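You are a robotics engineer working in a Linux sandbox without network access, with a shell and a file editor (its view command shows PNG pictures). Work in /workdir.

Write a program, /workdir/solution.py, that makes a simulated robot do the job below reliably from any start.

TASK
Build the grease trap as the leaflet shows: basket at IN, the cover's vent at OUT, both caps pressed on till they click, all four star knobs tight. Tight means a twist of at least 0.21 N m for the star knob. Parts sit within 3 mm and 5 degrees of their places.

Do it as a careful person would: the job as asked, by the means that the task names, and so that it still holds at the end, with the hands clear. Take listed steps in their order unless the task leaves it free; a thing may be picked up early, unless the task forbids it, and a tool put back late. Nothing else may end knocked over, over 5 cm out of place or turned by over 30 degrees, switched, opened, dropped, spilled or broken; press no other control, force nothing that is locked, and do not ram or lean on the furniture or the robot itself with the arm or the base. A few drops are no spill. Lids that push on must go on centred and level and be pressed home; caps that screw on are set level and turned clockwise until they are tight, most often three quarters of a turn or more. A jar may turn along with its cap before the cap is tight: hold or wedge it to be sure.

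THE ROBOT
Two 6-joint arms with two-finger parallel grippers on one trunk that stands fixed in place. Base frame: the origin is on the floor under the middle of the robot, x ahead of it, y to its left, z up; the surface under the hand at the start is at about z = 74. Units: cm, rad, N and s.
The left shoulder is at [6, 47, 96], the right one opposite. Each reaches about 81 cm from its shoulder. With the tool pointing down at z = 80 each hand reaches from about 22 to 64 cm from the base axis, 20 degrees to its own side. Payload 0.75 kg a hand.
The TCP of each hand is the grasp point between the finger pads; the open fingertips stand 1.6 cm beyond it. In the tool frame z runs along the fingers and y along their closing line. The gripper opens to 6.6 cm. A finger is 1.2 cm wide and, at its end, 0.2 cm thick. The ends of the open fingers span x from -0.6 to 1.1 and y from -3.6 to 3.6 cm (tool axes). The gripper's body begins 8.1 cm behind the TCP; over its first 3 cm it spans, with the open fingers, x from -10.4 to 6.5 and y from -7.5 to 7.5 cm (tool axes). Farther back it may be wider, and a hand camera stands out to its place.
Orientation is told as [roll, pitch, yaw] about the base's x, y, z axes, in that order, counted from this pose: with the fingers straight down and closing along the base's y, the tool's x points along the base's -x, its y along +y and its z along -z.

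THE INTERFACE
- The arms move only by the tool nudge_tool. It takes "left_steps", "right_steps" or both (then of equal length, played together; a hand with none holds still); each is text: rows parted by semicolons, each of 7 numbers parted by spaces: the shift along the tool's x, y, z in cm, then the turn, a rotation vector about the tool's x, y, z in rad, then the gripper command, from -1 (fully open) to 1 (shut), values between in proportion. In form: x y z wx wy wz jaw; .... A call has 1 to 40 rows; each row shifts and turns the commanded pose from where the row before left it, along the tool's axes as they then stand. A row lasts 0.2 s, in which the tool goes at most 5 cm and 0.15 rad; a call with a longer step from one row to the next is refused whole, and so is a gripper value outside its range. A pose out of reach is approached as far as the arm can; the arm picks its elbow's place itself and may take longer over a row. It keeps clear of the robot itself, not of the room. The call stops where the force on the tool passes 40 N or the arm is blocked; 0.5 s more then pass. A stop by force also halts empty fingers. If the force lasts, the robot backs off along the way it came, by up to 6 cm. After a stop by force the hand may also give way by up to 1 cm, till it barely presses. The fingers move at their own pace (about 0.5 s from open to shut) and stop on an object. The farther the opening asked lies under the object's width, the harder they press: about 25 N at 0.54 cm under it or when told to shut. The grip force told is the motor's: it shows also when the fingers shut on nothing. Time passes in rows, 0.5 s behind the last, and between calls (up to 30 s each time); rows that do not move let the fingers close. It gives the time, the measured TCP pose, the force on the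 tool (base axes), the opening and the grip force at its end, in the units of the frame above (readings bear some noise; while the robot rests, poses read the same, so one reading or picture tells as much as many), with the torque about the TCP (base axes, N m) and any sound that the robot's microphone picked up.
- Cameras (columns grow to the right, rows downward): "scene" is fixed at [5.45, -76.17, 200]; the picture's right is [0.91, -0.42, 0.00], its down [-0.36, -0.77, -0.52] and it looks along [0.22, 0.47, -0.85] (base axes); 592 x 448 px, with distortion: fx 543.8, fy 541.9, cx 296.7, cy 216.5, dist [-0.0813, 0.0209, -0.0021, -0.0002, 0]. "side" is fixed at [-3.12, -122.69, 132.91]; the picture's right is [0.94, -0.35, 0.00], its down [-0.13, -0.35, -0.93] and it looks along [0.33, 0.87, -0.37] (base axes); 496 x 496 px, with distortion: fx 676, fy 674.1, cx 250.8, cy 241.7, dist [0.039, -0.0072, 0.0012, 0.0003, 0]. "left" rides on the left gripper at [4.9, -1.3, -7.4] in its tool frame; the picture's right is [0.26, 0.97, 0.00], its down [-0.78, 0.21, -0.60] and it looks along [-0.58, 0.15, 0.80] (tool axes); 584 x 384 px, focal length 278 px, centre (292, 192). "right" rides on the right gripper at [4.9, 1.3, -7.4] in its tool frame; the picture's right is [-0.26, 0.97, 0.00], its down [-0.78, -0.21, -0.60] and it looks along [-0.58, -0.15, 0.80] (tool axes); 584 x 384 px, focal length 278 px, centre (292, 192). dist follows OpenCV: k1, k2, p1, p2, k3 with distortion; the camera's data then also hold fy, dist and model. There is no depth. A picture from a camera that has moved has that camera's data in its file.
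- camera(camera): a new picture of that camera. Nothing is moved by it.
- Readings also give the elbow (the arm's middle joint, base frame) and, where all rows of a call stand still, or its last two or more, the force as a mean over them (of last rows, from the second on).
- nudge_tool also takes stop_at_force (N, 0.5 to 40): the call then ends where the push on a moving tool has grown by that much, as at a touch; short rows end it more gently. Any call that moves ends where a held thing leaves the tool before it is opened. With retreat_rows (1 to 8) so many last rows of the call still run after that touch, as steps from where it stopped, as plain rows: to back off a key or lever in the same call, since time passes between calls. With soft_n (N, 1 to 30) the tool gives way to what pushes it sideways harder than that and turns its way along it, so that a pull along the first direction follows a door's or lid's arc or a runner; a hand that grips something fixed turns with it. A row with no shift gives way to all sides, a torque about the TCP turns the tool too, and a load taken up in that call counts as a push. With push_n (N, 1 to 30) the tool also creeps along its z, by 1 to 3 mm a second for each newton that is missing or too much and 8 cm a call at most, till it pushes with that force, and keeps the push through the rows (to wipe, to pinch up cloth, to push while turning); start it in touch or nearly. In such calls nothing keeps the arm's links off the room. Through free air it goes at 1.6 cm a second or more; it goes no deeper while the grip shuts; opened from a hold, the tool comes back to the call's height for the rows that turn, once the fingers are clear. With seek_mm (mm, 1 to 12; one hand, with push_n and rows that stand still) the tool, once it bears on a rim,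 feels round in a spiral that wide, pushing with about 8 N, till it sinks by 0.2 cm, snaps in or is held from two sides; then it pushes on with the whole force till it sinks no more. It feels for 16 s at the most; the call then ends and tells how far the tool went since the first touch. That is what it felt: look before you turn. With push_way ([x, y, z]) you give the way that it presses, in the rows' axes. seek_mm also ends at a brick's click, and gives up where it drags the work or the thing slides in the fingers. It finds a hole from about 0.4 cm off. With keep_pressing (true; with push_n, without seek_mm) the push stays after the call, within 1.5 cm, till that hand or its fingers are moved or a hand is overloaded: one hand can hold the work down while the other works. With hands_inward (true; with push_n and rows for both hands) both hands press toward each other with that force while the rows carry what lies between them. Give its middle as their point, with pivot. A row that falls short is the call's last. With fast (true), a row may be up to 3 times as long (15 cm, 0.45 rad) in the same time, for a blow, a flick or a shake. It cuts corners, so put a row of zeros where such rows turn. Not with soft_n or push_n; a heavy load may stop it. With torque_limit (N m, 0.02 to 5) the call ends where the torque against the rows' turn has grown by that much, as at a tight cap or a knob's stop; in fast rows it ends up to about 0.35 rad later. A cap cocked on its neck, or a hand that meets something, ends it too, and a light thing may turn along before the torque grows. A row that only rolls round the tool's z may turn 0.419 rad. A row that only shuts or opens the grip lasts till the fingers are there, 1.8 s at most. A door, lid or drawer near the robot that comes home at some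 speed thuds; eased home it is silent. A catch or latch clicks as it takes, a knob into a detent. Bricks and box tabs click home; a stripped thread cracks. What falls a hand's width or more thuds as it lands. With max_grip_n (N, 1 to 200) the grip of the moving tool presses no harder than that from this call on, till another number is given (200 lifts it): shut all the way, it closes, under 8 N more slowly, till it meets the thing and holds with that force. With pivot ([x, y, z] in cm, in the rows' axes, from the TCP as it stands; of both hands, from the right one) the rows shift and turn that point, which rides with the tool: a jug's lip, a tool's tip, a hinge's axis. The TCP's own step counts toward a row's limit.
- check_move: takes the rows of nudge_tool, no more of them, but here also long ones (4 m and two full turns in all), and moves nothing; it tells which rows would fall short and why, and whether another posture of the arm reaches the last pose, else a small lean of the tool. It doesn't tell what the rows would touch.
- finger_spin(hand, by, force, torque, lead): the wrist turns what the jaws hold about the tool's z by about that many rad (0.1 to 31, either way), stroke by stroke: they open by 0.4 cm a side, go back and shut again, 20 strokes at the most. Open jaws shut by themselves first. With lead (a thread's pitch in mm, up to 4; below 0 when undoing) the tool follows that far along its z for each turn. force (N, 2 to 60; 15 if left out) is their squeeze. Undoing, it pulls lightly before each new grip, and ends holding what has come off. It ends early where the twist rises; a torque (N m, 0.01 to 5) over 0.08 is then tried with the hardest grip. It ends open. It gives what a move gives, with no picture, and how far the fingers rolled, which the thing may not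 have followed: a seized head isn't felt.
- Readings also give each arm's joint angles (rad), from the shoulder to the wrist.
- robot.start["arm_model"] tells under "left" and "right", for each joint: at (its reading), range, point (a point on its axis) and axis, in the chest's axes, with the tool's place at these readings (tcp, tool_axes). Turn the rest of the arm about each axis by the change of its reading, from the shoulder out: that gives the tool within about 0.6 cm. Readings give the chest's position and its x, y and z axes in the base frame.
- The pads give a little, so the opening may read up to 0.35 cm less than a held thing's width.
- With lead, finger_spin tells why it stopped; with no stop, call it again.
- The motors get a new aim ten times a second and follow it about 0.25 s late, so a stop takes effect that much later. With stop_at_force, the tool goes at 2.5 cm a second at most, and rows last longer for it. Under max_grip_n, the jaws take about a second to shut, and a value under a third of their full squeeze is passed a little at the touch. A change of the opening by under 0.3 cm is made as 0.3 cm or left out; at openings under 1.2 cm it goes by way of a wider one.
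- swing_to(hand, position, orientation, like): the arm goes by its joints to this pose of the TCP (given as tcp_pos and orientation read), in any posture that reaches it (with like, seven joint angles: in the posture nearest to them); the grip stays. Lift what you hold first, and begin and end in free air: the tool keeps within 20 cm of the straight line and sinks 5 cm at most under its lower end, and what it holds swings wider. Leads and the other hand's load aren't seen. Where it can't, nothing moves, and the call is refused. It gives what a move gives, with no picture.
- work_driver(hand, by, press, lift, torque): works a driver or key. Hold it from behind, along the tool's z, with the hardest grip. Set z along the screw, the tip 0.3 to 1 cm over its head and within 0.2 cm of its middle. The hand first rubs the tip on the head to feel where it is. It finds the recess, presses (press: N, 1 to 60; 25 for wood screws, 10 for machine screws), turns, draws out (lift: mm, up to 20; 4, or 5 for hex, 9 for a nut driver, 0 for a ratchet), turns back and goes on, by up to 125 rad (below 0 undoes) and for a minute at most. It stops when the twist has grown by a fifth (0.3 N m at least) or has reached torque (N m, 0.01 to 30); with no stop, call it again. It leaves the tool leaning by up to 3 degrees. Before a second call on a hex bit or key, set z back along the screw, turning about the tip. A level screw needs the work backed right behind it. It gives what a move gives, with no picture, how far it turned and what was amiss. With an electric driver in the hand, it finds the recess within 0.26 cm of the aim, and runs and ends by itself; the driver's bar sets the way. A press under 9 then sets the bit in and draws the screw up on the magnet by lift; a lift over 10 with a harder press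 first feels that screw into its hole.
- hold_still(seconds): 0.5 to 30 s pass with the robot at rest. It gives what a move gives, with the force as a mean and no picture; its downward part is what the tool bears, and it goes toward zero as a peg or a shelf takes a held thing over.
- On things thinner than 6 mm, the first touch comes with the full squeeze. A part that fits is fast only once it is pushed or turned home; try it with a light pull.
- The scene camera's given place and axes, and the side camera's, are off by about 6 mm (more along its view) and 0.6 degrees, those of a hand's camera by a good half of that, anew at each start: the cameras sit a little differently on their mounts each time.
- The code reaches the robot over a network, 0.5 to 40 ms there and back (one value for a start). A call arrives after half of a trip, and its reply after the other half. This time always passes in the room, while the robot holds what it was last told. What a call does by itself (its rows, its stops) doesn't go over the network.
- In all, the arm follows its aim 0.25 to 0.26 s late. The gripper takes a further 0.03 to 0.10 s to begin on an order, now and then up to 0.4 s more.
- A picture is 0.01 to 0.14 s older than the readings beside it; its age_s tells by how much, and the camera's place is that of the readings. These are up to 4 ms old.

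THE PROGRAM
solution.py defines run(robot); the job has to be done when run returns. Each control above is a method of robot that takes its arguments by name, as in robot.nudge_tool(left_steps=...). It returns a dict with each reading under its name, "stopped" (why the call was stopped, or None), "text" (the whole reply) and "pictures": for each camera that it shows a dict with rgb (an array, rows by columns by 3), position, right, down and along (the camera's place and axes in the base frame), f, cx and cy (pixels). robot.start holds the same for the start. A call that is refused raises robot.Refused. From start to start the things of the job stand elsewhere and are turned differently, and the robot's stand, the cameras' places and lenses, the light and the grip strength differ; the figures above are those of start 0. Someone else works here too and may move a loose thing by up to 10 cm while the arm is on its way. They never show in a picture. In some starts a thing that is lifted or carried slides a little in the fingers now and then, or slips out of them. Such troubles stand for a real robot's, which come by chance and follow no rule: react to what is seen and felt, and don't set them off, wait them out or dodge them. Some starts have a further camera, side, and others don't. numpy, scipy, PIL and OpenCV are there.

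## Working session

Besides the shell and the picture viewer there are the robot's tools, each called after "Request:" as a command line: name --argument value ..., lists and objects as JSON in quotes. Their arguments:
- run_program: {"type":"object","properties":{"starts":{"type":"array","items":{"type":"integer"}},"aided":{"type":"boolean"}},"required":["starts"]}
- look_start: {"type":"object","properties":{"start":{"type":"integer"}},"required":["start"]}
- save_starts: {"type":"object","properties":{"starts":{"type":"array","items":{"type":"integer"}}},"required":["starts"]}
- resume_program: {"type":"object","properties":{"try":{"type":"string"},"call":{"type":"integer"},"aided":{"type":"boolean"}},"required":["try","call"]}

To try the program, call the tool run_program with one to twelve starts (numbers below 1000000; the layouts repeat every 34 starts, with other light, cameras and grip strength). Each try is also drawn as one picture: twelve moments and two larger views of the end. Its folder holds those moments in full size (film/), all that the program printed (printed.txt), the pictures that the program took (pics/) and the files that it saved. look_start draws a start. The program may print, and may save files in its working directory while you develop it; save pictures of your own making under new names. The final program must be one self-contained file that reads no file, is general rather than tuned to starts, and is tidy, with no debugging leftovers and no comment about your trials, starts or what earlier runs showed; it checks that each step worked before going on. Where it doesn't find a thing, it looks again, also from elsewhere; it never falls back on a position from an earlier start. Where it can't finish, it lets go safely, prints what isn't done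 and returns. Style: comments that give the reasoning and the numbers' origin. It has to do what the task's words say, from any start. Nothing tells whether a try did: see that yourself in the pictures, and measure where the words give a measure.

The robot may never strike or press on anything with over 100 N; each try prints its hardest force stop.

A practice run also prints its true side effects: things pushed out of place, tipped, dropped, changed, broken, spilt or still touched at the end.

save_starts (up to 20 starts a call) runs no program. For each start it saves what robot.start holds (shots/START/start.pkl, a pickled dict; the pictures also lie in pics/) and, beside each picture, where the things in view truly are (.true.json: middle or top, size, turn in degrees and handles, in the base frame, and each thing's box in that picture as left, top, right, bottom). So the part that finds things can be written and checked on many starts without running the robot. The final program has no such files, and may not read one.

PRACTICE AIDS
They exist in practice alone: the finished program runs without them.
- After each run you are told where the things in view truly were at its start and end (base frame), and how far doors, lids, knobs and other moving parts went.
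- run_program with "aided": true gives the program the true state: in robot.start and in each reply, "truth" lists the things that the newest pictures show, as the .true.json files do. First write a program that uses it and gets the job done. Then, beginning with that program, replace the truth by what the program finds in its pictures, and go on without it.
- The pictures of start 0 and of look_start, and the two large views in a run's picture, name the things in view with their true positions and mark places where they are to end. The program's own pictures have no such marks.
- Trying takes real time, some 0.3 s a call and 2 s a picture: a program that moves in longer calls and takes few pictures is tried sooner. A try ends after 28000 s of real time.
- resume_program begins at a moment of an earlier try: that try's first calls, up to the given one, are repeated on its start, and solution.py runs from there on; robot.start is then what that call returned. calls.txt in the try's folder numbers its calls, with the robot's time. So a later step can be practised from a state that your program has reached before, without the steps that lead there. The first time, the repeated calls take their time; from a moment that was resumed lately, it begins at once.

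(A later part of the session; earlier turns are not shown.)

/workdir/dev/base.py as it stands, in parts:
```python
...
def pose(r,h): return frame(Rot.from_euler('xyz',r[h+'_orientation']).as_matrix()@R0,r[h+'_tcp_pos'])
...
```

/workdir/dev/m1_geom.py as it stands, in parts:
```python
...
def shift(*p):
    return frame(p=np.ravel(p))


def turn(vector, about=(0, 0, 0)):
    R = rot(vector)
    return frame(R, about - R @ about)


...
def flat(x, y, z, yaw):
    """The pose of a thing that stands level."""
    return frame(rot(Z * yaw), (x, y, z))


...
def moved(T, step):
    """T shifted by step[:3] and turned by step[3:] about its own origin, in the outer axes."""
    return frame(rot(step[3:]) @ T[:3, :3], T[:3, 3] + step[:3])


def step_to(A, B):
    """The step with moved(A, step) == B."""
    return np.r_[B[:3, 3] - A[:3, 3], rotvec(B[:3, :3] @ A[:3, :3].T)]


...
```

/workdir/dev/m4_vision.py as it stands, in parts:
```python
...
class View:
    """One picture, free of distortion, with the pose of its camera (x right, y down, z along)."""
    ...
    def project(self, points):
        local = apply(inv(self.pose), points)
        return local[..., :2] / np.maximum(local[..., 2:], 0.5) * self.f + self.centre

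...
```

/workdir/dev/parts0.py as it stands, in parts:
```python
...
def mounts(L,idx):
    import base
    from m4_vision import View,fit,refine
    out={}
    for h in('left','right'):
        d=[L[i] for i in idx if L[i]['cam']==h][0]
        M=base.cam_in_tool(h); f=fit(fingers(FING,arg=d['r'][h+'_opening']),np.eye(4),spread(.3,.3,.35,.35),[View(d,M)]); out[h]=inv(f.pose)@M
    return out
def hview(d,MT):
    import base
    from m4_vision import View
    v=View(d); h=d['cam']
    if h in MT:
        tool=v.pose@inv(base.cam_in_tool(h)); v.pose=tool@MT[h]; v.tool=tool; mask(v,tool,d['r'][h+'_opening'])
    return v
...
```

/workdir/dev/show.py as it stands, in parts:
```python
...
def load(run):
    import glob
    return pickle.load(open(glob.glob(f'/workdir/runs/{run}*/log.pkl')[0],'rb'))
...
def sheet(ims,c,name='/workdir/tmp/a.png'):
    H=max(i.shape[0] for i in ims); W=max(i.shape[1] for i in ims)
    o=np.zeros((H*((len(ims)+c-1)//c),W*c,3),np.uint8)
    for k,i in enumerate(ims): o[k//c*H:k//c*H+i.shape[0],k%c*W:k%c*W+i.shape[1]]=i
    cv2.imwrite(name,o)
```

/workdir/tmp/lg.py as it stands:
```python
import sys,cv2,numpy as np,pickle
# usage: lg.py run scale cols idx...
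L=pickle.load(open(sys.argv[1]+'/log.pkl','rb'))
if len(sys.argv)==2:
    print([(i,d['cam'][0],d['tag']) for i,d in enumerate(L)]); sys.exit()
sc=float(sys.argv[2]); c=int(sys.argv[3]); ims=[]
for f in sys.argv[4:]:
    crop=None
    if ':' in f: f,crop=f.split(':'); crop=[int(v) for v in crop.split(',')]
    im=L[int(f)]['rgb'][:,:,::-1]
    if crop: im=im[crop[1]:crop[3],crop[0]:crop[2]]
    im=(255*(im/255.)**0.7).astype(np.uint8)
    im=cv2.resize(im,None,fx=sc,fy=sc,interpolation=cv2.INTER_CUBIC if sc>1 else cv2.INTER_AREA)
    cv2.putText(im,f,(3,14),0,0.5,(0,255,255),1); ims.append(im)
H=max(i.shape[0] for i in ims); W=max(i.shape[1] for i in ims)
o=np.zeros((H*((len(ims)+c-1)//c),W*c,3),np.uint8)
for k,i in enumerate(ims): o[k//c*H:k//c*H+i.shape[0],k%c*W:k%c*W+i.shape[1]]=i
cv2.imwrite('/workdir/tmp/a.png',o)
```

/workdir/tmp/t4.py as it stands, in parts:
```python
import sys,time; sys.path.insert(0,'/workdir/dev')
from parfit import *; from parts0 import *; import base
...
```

View /workdir/tmp/b.png

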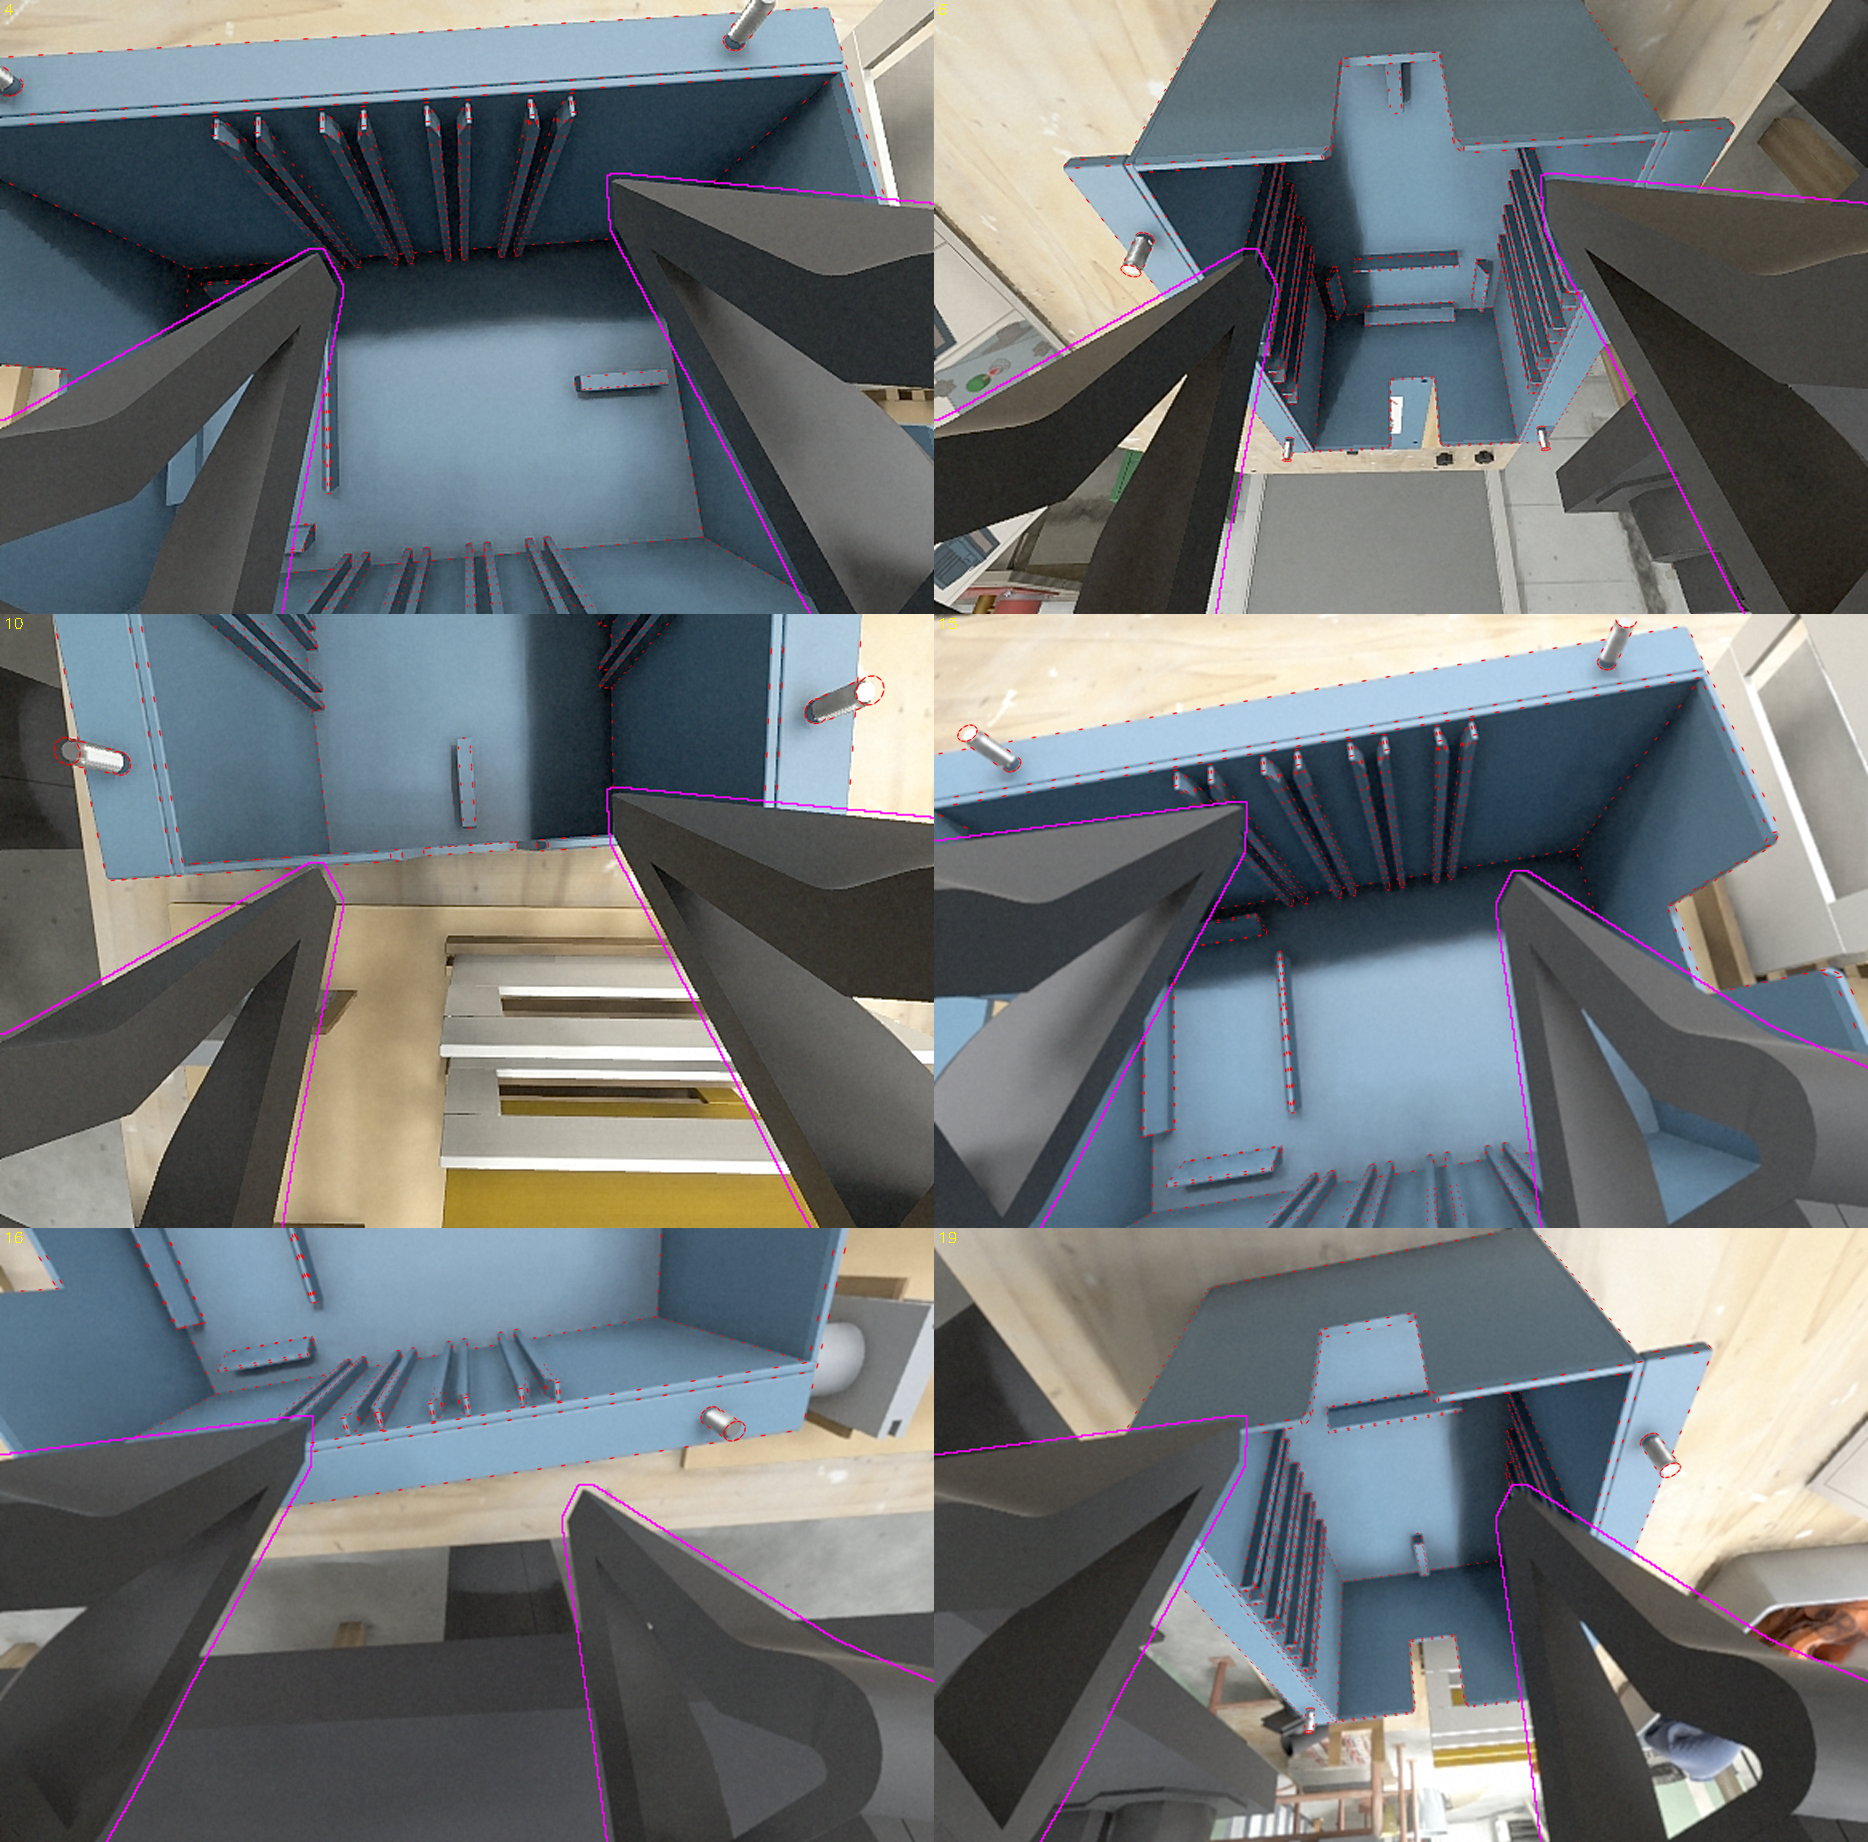

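View /workdir/tmp/a.png

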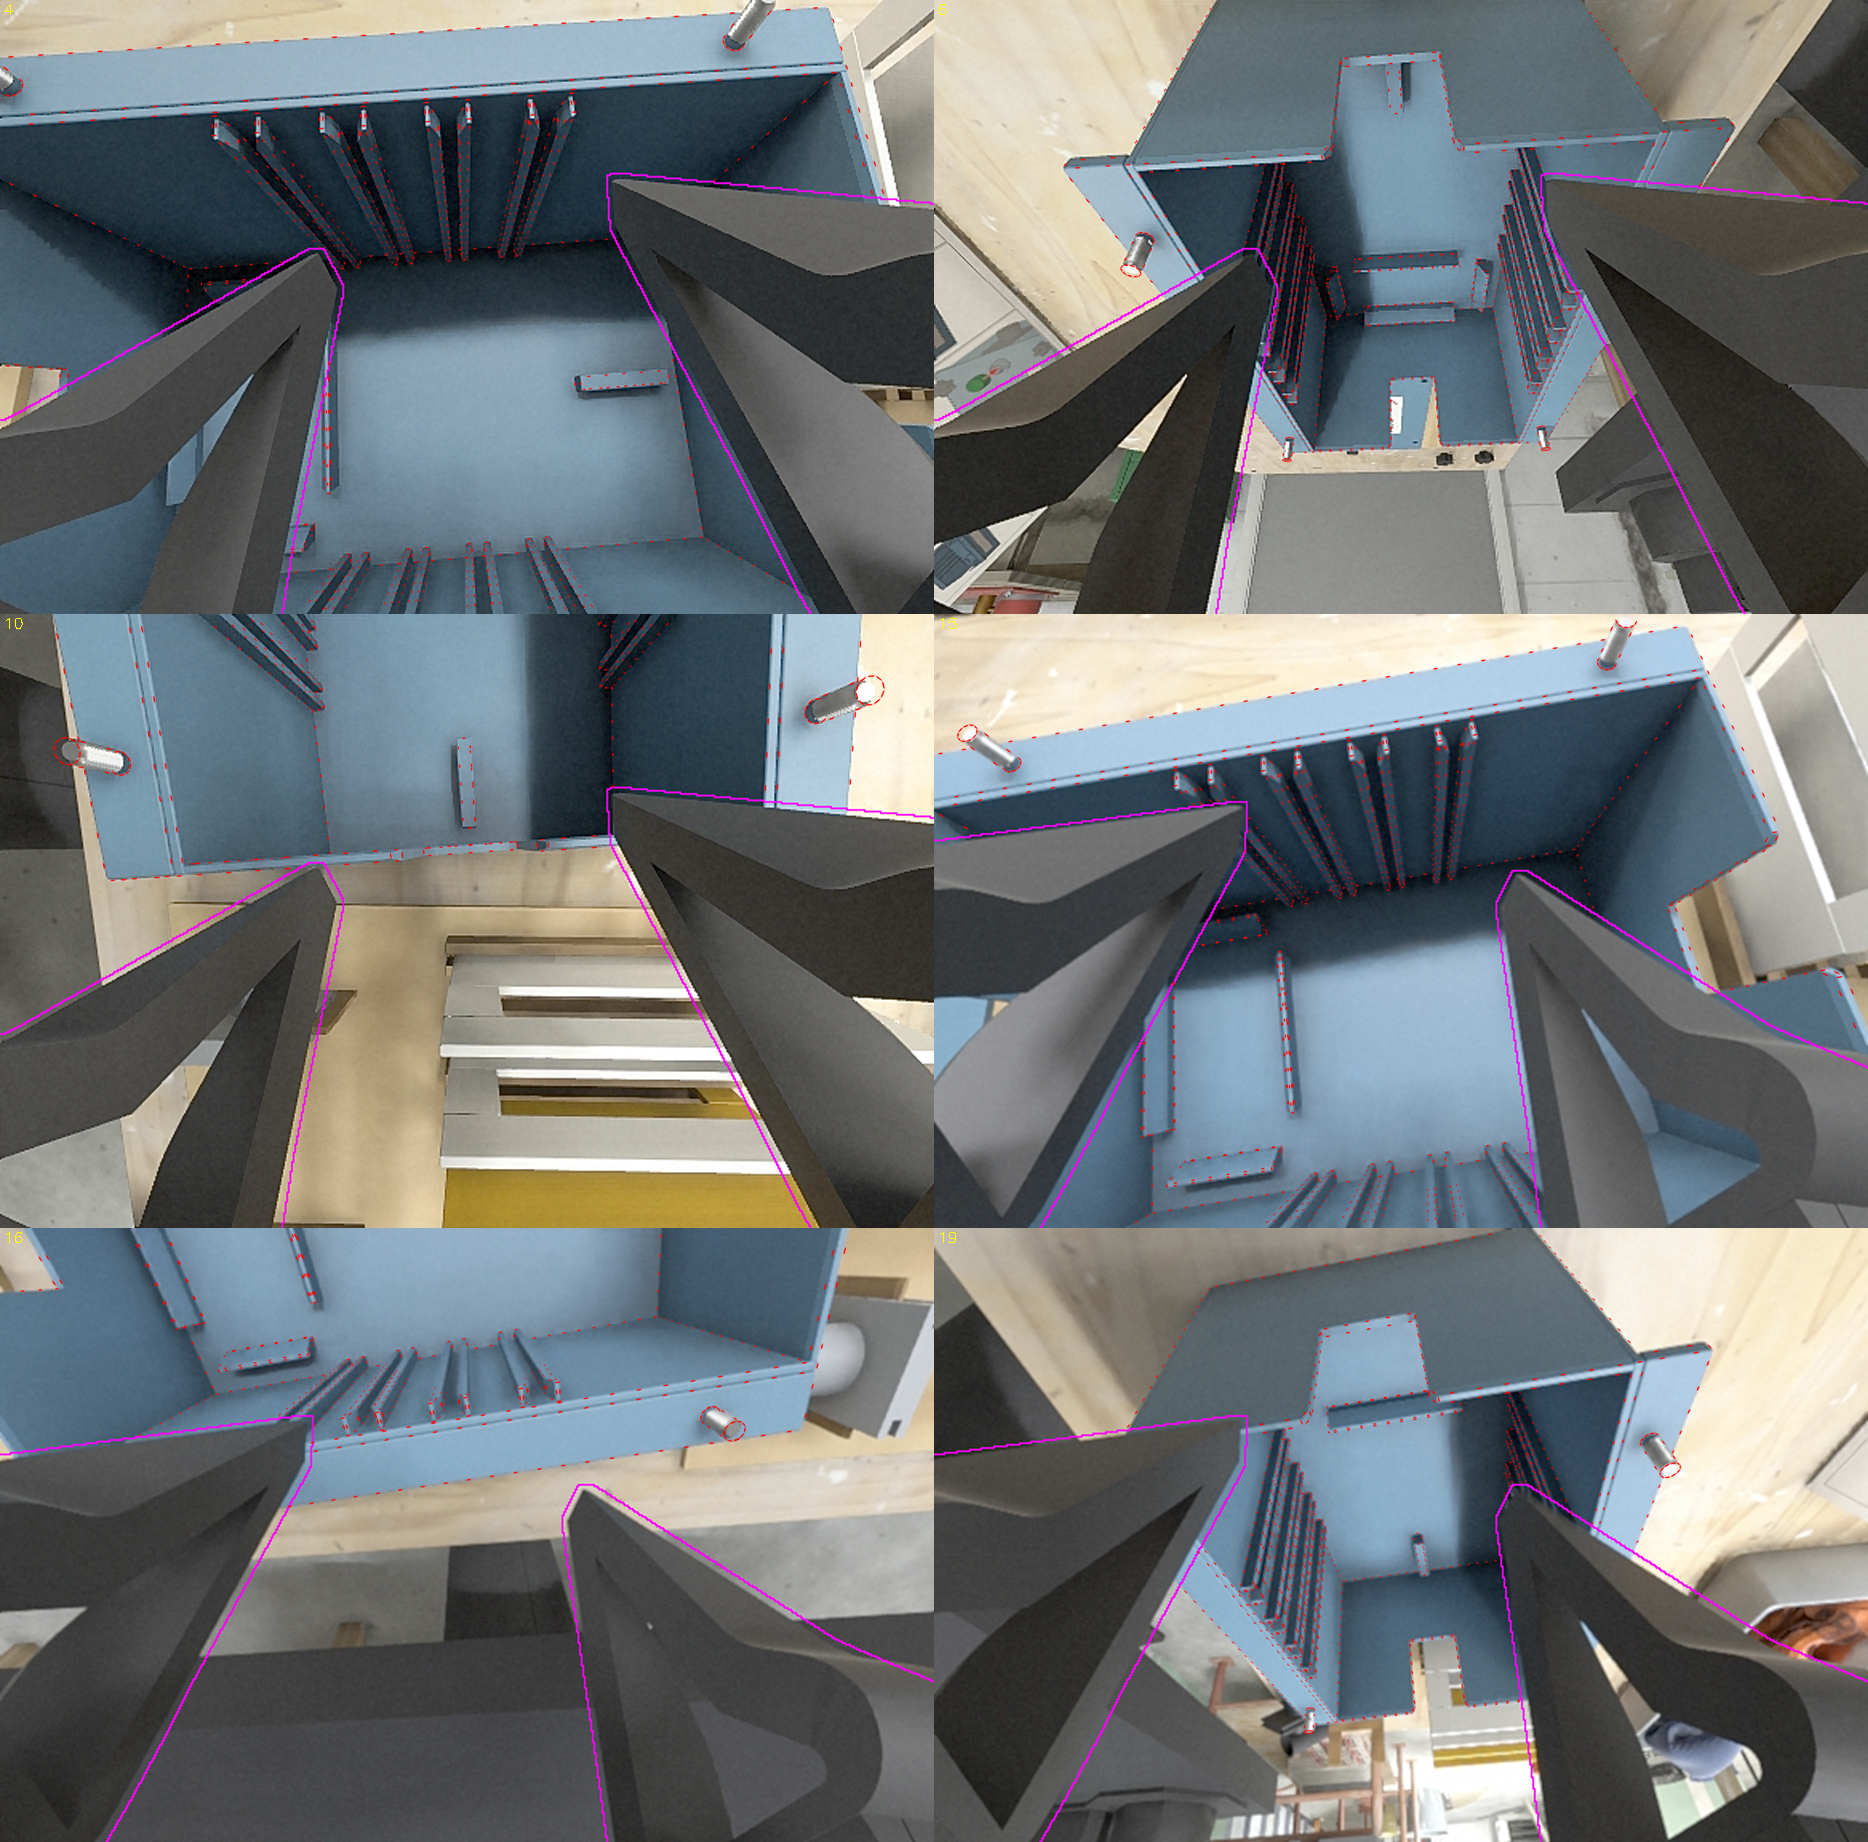

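```bash
cd /workdir; cat > tmp/crop.py <<'E'
import sys; sys.path.insert(0,'/workdir/dev')
from parfit import *; from parts0 import *
# crop.py run name radius_cm size cols idx...
L=load(sys.argv[1]); ims=[]; N=int(sys.argv[4])
TR=pickle.load(open('/workdir/tmp/T.pkl','rb'))
import json
things=json.load(open('/workdir/shots/16/pics/000_scene.true.json'))['things']
for i in sys.argv[6:]:
    d=L[int(i)]; v=View(d)
    c=np.array([t['centre'] for t in things if sys.argv[2] in t['name']]); px=v.project(c)
    k=np.argmin(np.abs(px-[292,110]).sum(1)); cx,cy=px[k].astype(int); r=int(278*float(sys.argv[3])/((c[k]-v.pose[:3,3])@v.pose[:3,2]))
    im=cv2.copyMakeBorder(d['rgb'][:,:,::-1],300,300,300,300,0)[cy+300-r:cy+300+r,cx+300-r:cx+300+r]
    im=cv2.resize((255*(im/255.)**.6).astype(np.uint8),(N,N),interpolation=cv2.INTER_CUBIC); cv2.putText(im,i,(3,14),0,0.5,(0,255,255),1); ims.append(im)
sheet(ims,int(sys.argv[5]))
E
rm tmp/a.png; python tmp/crop.py 006 inlet 6 400 3 5 6 7 8 9 10 && cp tmp/a.png tmp/b.png && python tmp/crop.py 006 tee 7.5 400 3 11 12 13 14 15 16 && python -c "
import cv2,numpy as np; cv2.imwrite('/workdir/tmp/a.png',np.vstack([cv2.imread('/workdir/tmp/b.png'),cv2.imread('/workdir/tmp/a.png')]))"
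```

```text
(no output)
```

View /workdir/tmp/a.png

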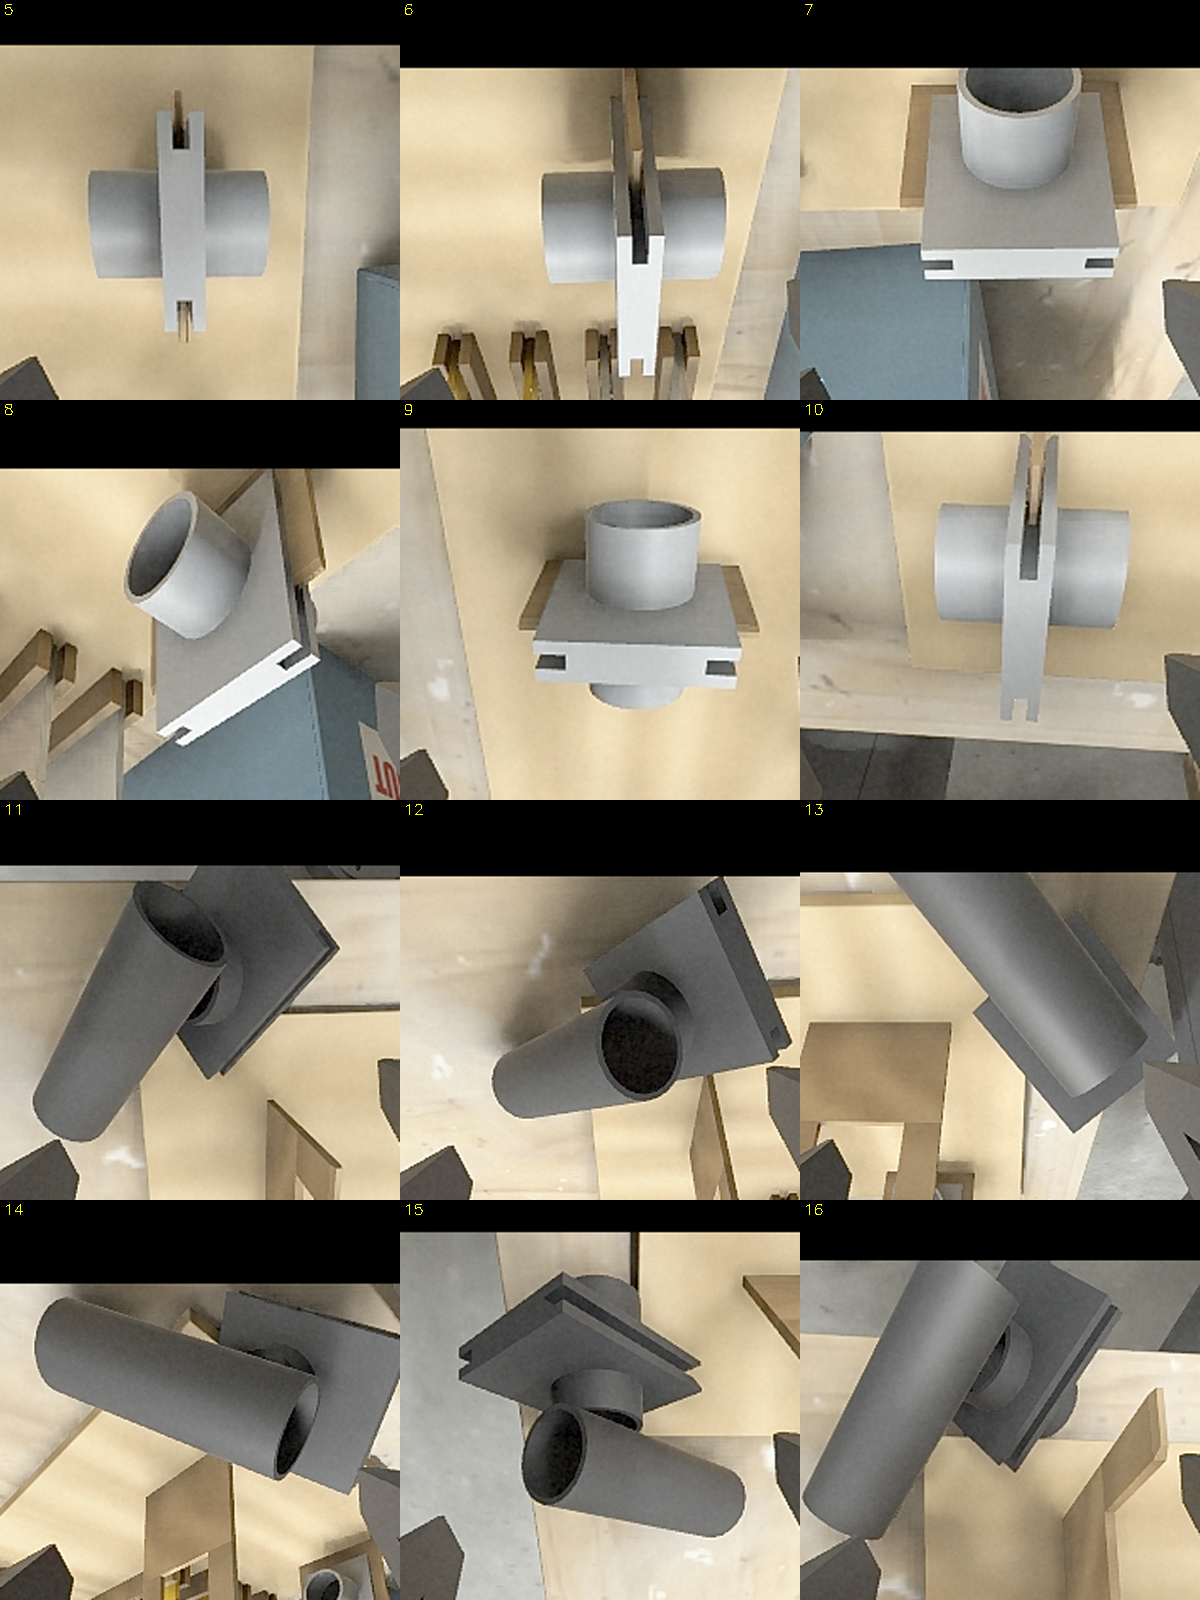

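```bash
cd /workdir; rm tmp/a.png; python tmp/crop.py 006 basket 9.5 400 3 17 18 19 && cp tmp/a.png tmp/b1.png && python tmp/crop.py 006 plate 12 400 3 20 21 22 && cp tmp/a.png tmp/b2.png && python tmp/crop.py 006 cover 13 400 3 26 27 28 && cp tmp/a.png tmp/b3.png && python tmp/lg.py runs/006_start16 1 2 29 30 31 32 33 34 35 && cp tmp/a.png tmp/b.png && python -c "
import cv2,numpy as np; cv2.imwrite('/workdir/tmp/a.png',np.vstack([cv2.imread('/workdir/tmp/b%d.png'%k) for k in (1,2,3)]))"
```

```text
(no output)
```

View /workdir/tmp/a.png

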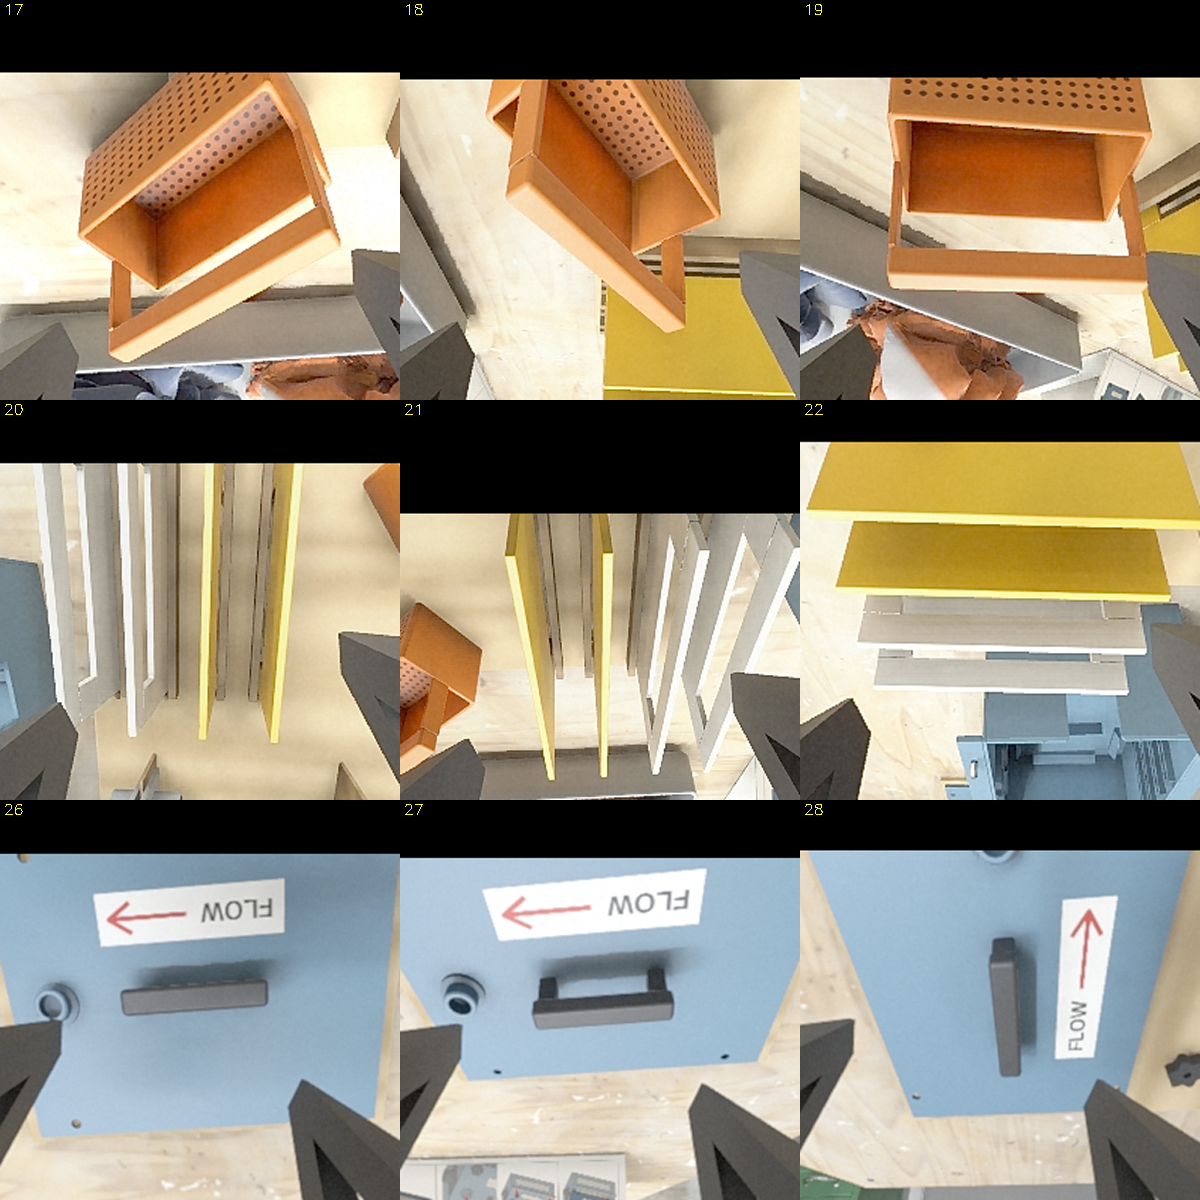

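View /workdir/tmp/b.png

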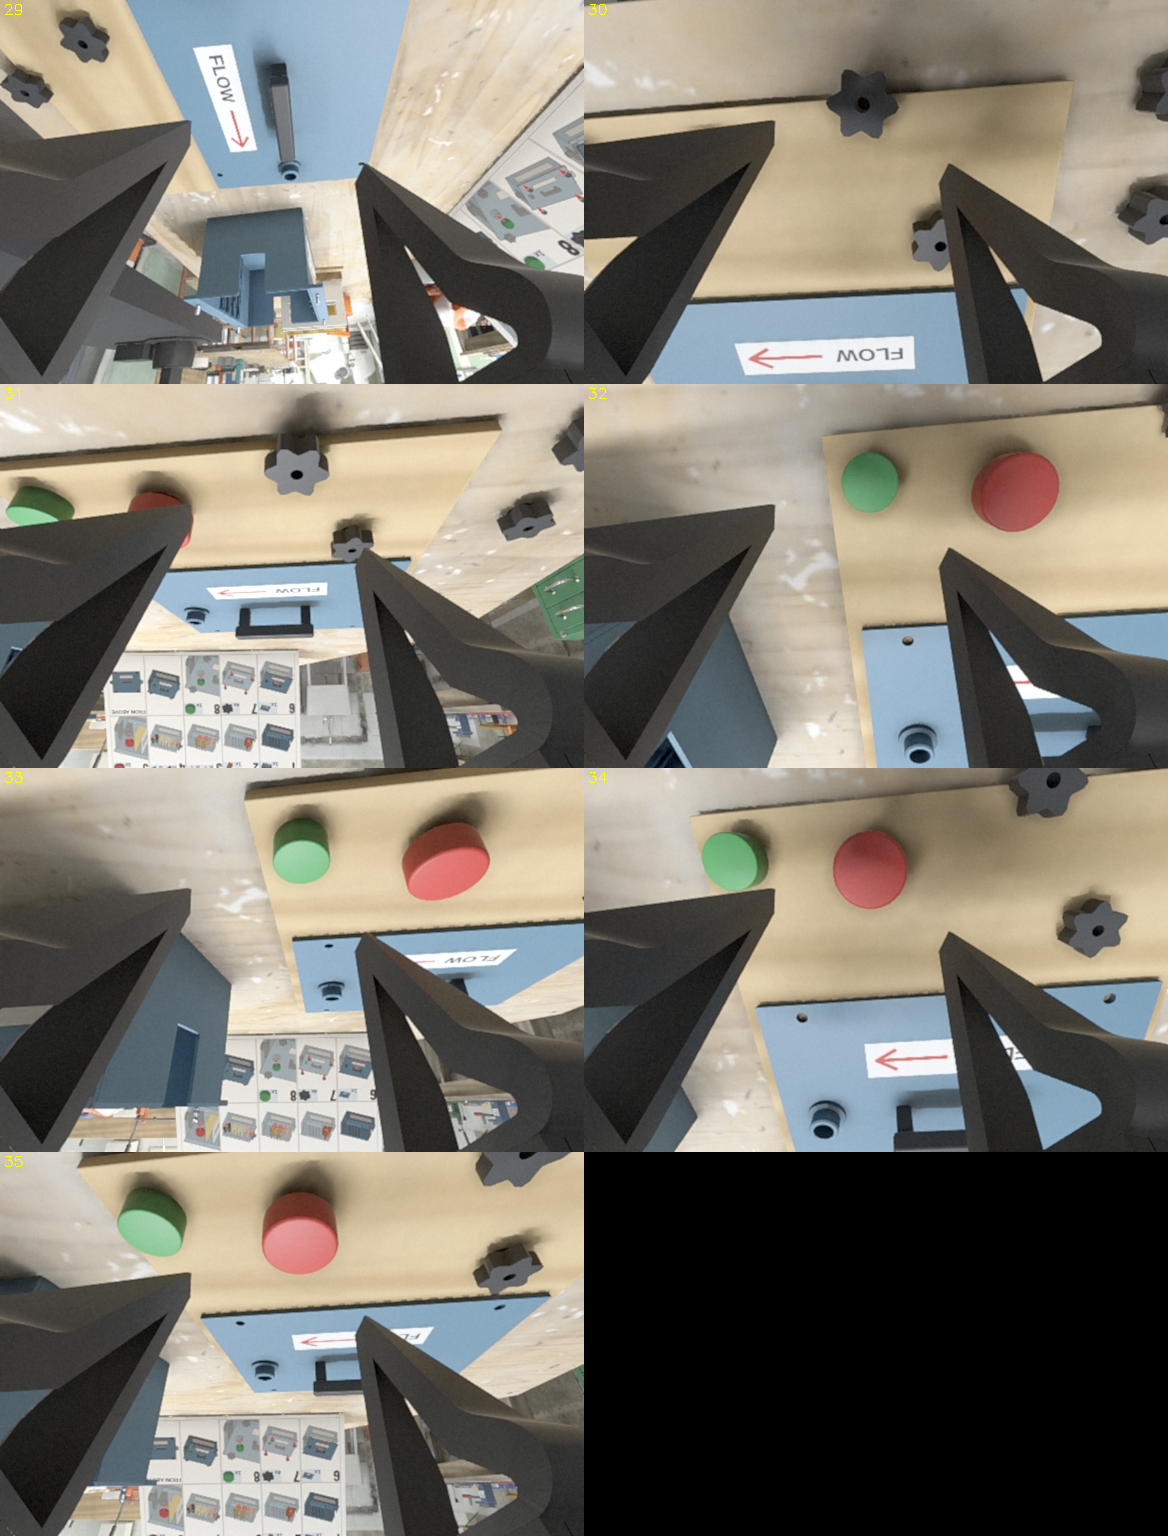

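```bash
cd /workdir; cat > tmp/t5.py <<'E'
import sys,time; sys.path.insert(0,'/workdir/dev')
from parfit import *; from parts0 import *; import base
from scipy.optimize import least_squares
np.set_printoptions(precision=2,suppress=True,linewidth=200)
L=load('008'); L6=load('006'); MT=mounts(L,[8,9])
D=[d for d in L+L6 if d['tag']=='tank']
p,Ts=pickle.load(open('/workdir/tmp/tankP2.pkl','rb'))
def chain(h,q):
    s=base.SIDE[h]; T=shift(6,-47*s,96); out=[]
    for pre,ax,a in (((0,0,0),Z*s,q[0]),((0,0,0),Y,q[1]),(30.58*np.array([np.sin(.1958),0,np.cos(.1958)]),Y,q[2]),((0,0,0),Z*s,q[3]),((0,0,30),Y,q[4]),((0,0,0),Z*s,q[5])):
        T=T@shift(pre); out.append((T[:3,3].copy(),T[:3,:3]@ax)); T=T@turn(ax*a)
    return T@shift(0,0,20),out
for h in('right','left'):
    S=[]
    for d,T in zip(D,Ts):
        if d['cam']!=h: continue
        v=hview(d,MT); q=np.array(d['r'][h+'_joint angles'])[[0,1,3,4,5,6]]
        S.append((q,inv(T)@v.pose,v.tool,d['r']))
    def model(x,q,mode):
        F,ax=chain(h,q)
        com=F[:3,3]-F[:3,2]*12; w=ax[4][0]; e=ax[2][0]
        tq=np.array([np.cross(com-o,-Z)@a*1.0+(np.cross((w+e)/2-o,-Z)@a*0.6 if k<3 else 0)+(np.cross((e+ax[1][0])/2-o,-Z)@a*1.0 if k<2 else 0) for k,(o,a) in enumerate(ax)])/50
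        dq=x[:6]*DEG+(x[6:12]*tq*DEG if mode>0 else 0)+(x[24:30]*DEG*q if mode>1 else 0)
        return chain(h,q+dq)[0]@moved(MT[h],np.r_[x[12:15],x[15:18]*DEG])
    for mode in(0,1,2):
        def res(x,full=True):
            TT=moved(flat(44.8,5.1,74,-86*DEG),np.r_[x[18:21],x[21:24]*DEG])
            r=np.array([step_to(model(x,q,mode),TT@C) for q,C,_,_ in S]); r[:,3:]/=DEG
            if not full: return r
            return np.r_[(r/[.1,.1,.1,.3,.3,.3]).ravel(),x/np.r_[[3]*6,[3]*6,[.1]*3,[.5]*3,.04,.04,.02,.02,.02,.3,[1]*6]]
        x=least_squares(res,np.zeros(30),loss='soft_l1').x; r=res(x,False)
        print(h,mode,'rms',np.sqrt((r**2).mean(0)),'off',x[:6],'sag',x[6:12],'mount',x[12:18],'gain',x[24:30])
        if mode==1: print(np.c_[r,[s[0] for s in S],[step_to(chain(h,s[0])[0],s[2])[:3] for s in S]])
E
python tmp/t5.py
```

```text
right 0 rms [0.06 0.08 0.04 0.23 0.16 0.1 ] off [-1.56 -0.22  0.46  4.84 -0.31 -3.28] sag [-0. -0.  0. -0. -0. -0.] mount [-0.09  0.01 -0.05 -0.01 -0.1  -0.13] gain [0. 0. 0. 0. 0. 0.]
right 1 rms [0.06 0.08 0.04 0.23 0.16 0.1 ] off [-1.57 -0.34  0.61  4.84 -0.32 -3.28] sag [-0.    0.06 -0.14 -0.41 -0.19  0.  ] mount [-0.09  0.01 -0.05 -0.   -0.12 -0.13] gain [0. 0. 0. 0. 0. 0.]
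[[ 0.1  -0.02  0.03  0.15  0.28  0.08  0.83 -0.02  1.89  0.65  0.33  2.14  0.05  0.03  0.07]
 [-0.04 -0.14 -0.07  0.17 -0.11  0.08  0.52  0.52  1.07  0.91  1.28  1.51  0.05  0.02  0.06]
 [-0.1   0.03 -0.02  0.06 -0.14 -0.05  1.28  0.33  1.41 -0.9   0.97 -2.11  0.05  0.05  0.15]
 [-0.01 -0.04 -0.01  0.23 -0.05  0.01  0.87  0.26  1.55  0.08  0.97 -0.48  0.05  0.08  0.12]
 [-0.   -0.07 -0.01  0.04 -0.07 -0.18  1.13  0.94  0.84 -0.95  1.08 -1.92  0.08  0.04  0.13]
 [-0.    0.21 -0.   -0.65 -0.16  0.13  1.    0.41  1.58  0.06  0.57  2.79  0.12  0.03  0.17]
 [ 0.05 -0.07  0.03  0.21 -0.09  0.02  0.71  0.63  1.09  0.17  1.26 -1.17  0.08  0.04  0.2 ]
 [-0.11 -0.05 -0.08  0.16 -0.38  0.14  0.81  0.7   0.97 -0.09  1.37  0.56  0.05  0.09  0.12]
 [-0.02  0.01 -0.02 -0.15 -0.11 -0.11  1.03  0.49  1.35 -0.24  1.16  0.85  0.06  0.04  0.09]
 [-0.01  0.03 -0.    0.05  0.03 -0.01  0.94  0.47  1.36  0.02  1.12 -0.38  0.02  0.07  0.1 ]
 [ 0.03 -0.05  0.    0.23 -0.01 -0.09  0.66  0.59  1.32  0.37  1.01  1.8   0.08  0.04  0.12]
 [-0.03 -0.02 -0.05  0.21 -0.05  0.19  0.6   0.43  1.36  0.78  0.98  1.59  0.02  0.08  0.09]
 [-0.1  -0.09 -0.04  0.11 -0.17 -0.06  1.25  0.76  0.8  -0.68  1.38 -2.09  0.07  0.05  0.16]
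 [-0.02  0.03  0.05  0.01  0.02 -0.04  0.98  0.52  1.06 -0.06  1.32 -0.07  0.05  0.07  0.12]]
right 2 rms [0.06 0.07 0.05 0.2  0.17 0.17] off [-2.03 -0.36  1.25  4.85 -0.13 -3.26] sag [-0.   -0.17  0.25  1.17 -0.52 -0.  ] mount [-0.1   0.01  0.01  0.01 -0.16 -0.13] gain [ 0.41  0.1  -0.38  0.39 -0.2  -0.13]
left 0 rms [0.07 0.05 0.09 0.09 0.16 0.12] off [ 0.82 -0.25  0.85 -1.1  -2.12 -3.77] sag [ 0. -0. -0.  0.  0. -0.] mount [-0.1  -0.04 -0.02 -0.14 -0.18  0.19] gain [0. 0. 0. 0. 0. 0.]
left 1 rms [0.08 0.05 0.07 0.1  0.17 0.13] off [ 0.84 -0.85  1.5  -1.1  -2.14 -3.73] sag [ 0.    0.31 -0.7   0.1   0.32 -0.  ] mount [-0.11 -0.04  0.01 -0.13 -0.15  0.19] gain [0. 0. 0. 0. 0. 0.]
[[ 0.07 -0.03  0.09 -0.08  0.22 -0.21  0.81  0.29  1.12 -0.01  1.71 -0.32 -0.05  0.01  0.01]
 [-0.03 -0.06  0.07  0.1   0.08  0.02  0.93  0.62  0.6   0.03  1.96  0.49  0.03  0.06  0.02]
 [-0.1   0.02  0.01 -0.1  -0.11 -0.23  0.72  0.68  0.5  -0.06  2.   -1.14  0.   -0.02  0.  ]
 [ 0.   -0.   -0.01  0.05  0.1  -0.01  0.79  0.01  1.89  0.03  0.88 -0.37 -0.07 -0.01 -0.  ]
 [-0.02  0.03 -0.05  0.06 -0.26  0.3   1.05  0.64  1.43 -1.12  0.88 -1.68 -0.04  0.04  0.04]
 [-0.03  0.01 -0.09  0.07 -0.05 -0.02  0.97  0.66  1.01 -0.05  1.44 -2.44 -0.    0.07  0.03]
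 [-0.07  0.   -0.04  0.01 -0.09  0.06  0.95  0.68  1.14 -0.54  1.03 -2.26 -0.05 -0.02  0.03]
 [-0.17  0.02 -0.09 -0.06 -0.35 -0.08  0.94  0.83  0.75 -0.01  1.63 -0.2  -0.06 -0.02  0.06]
 [ 0.14  0.08 -0.02 -0.17 -0.05  0.05  0.56  0.38  1.53  0.2   1.12 -1.35 -0.03  0.02 -0.03]
 [ 0.05  0.02 -0.03  0.04 -0.04  0.09  0.73  0.59  1.17 -0.16  1.52  2.06 -0.    0.09  0.01]
 [-0.09  0.08 -0.12  0.06 -0.32 -0.09  0.7   0.39  1.49 -0.09  1.15  0.47 -0.01  0.06 -0.05]
 [-0.09 -0.07  0.    0.12 -0.07  0.18  0.95  0.24  1.76 -0.26  1.    0.81 -0.04  0.01  0.01]
 [ 0.01  0.01 -0.02 -0.09 -0.02  0.02  0.85  0.23  1.75 -0.01  0.98 -0.28 -0.05 -0.01  0.06]
 [ 0.01  0.05 -0.01 -0.12 -0.14  0.05  0.79  0.71  1.04 -0.16  1.54 -1.04 -0.03  0.01  0.  ]
 [ 0.02  0.12  0.   -0.19 -0.16  0.06  0.8   0.76  0.91 -0.1   1.57  2.11  0.07  0.09  0.02]
 [-0.1   0.02  0.05 -0.04 -0.15 -0.16  0.68  0.52  0.98  0.29  1.41  1.97 -0.03  0.07  0.03]
 [ 0.01  0.02  0.04 -0.11 -0.16 -0.03  0.66  0.49  1.07  0.13  1.49 -1.18  0.02  0.04  0.01]
 [ 0.11 -0.09  0.17  0.15  0.24  0.11  0.84  0.22  1.52 -0.02  1.15 -0.21  0.03  0.04  0.05]]
left 2 rms [0.08 0.05 0.06 0.1  0.18 0.13] off [ 0.61 -0.72  1.23 -1.11 -1.89 -3.7 ] sag [ 0.    0.12 -0.51 -0.18 -0.39  0.  ] mount [-0.11 -0.04  0.05 -0.13 -0.15  0.2 ] gain [ 0.29  0.29  0.07 -0.07 -0.12 -0.01]
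```

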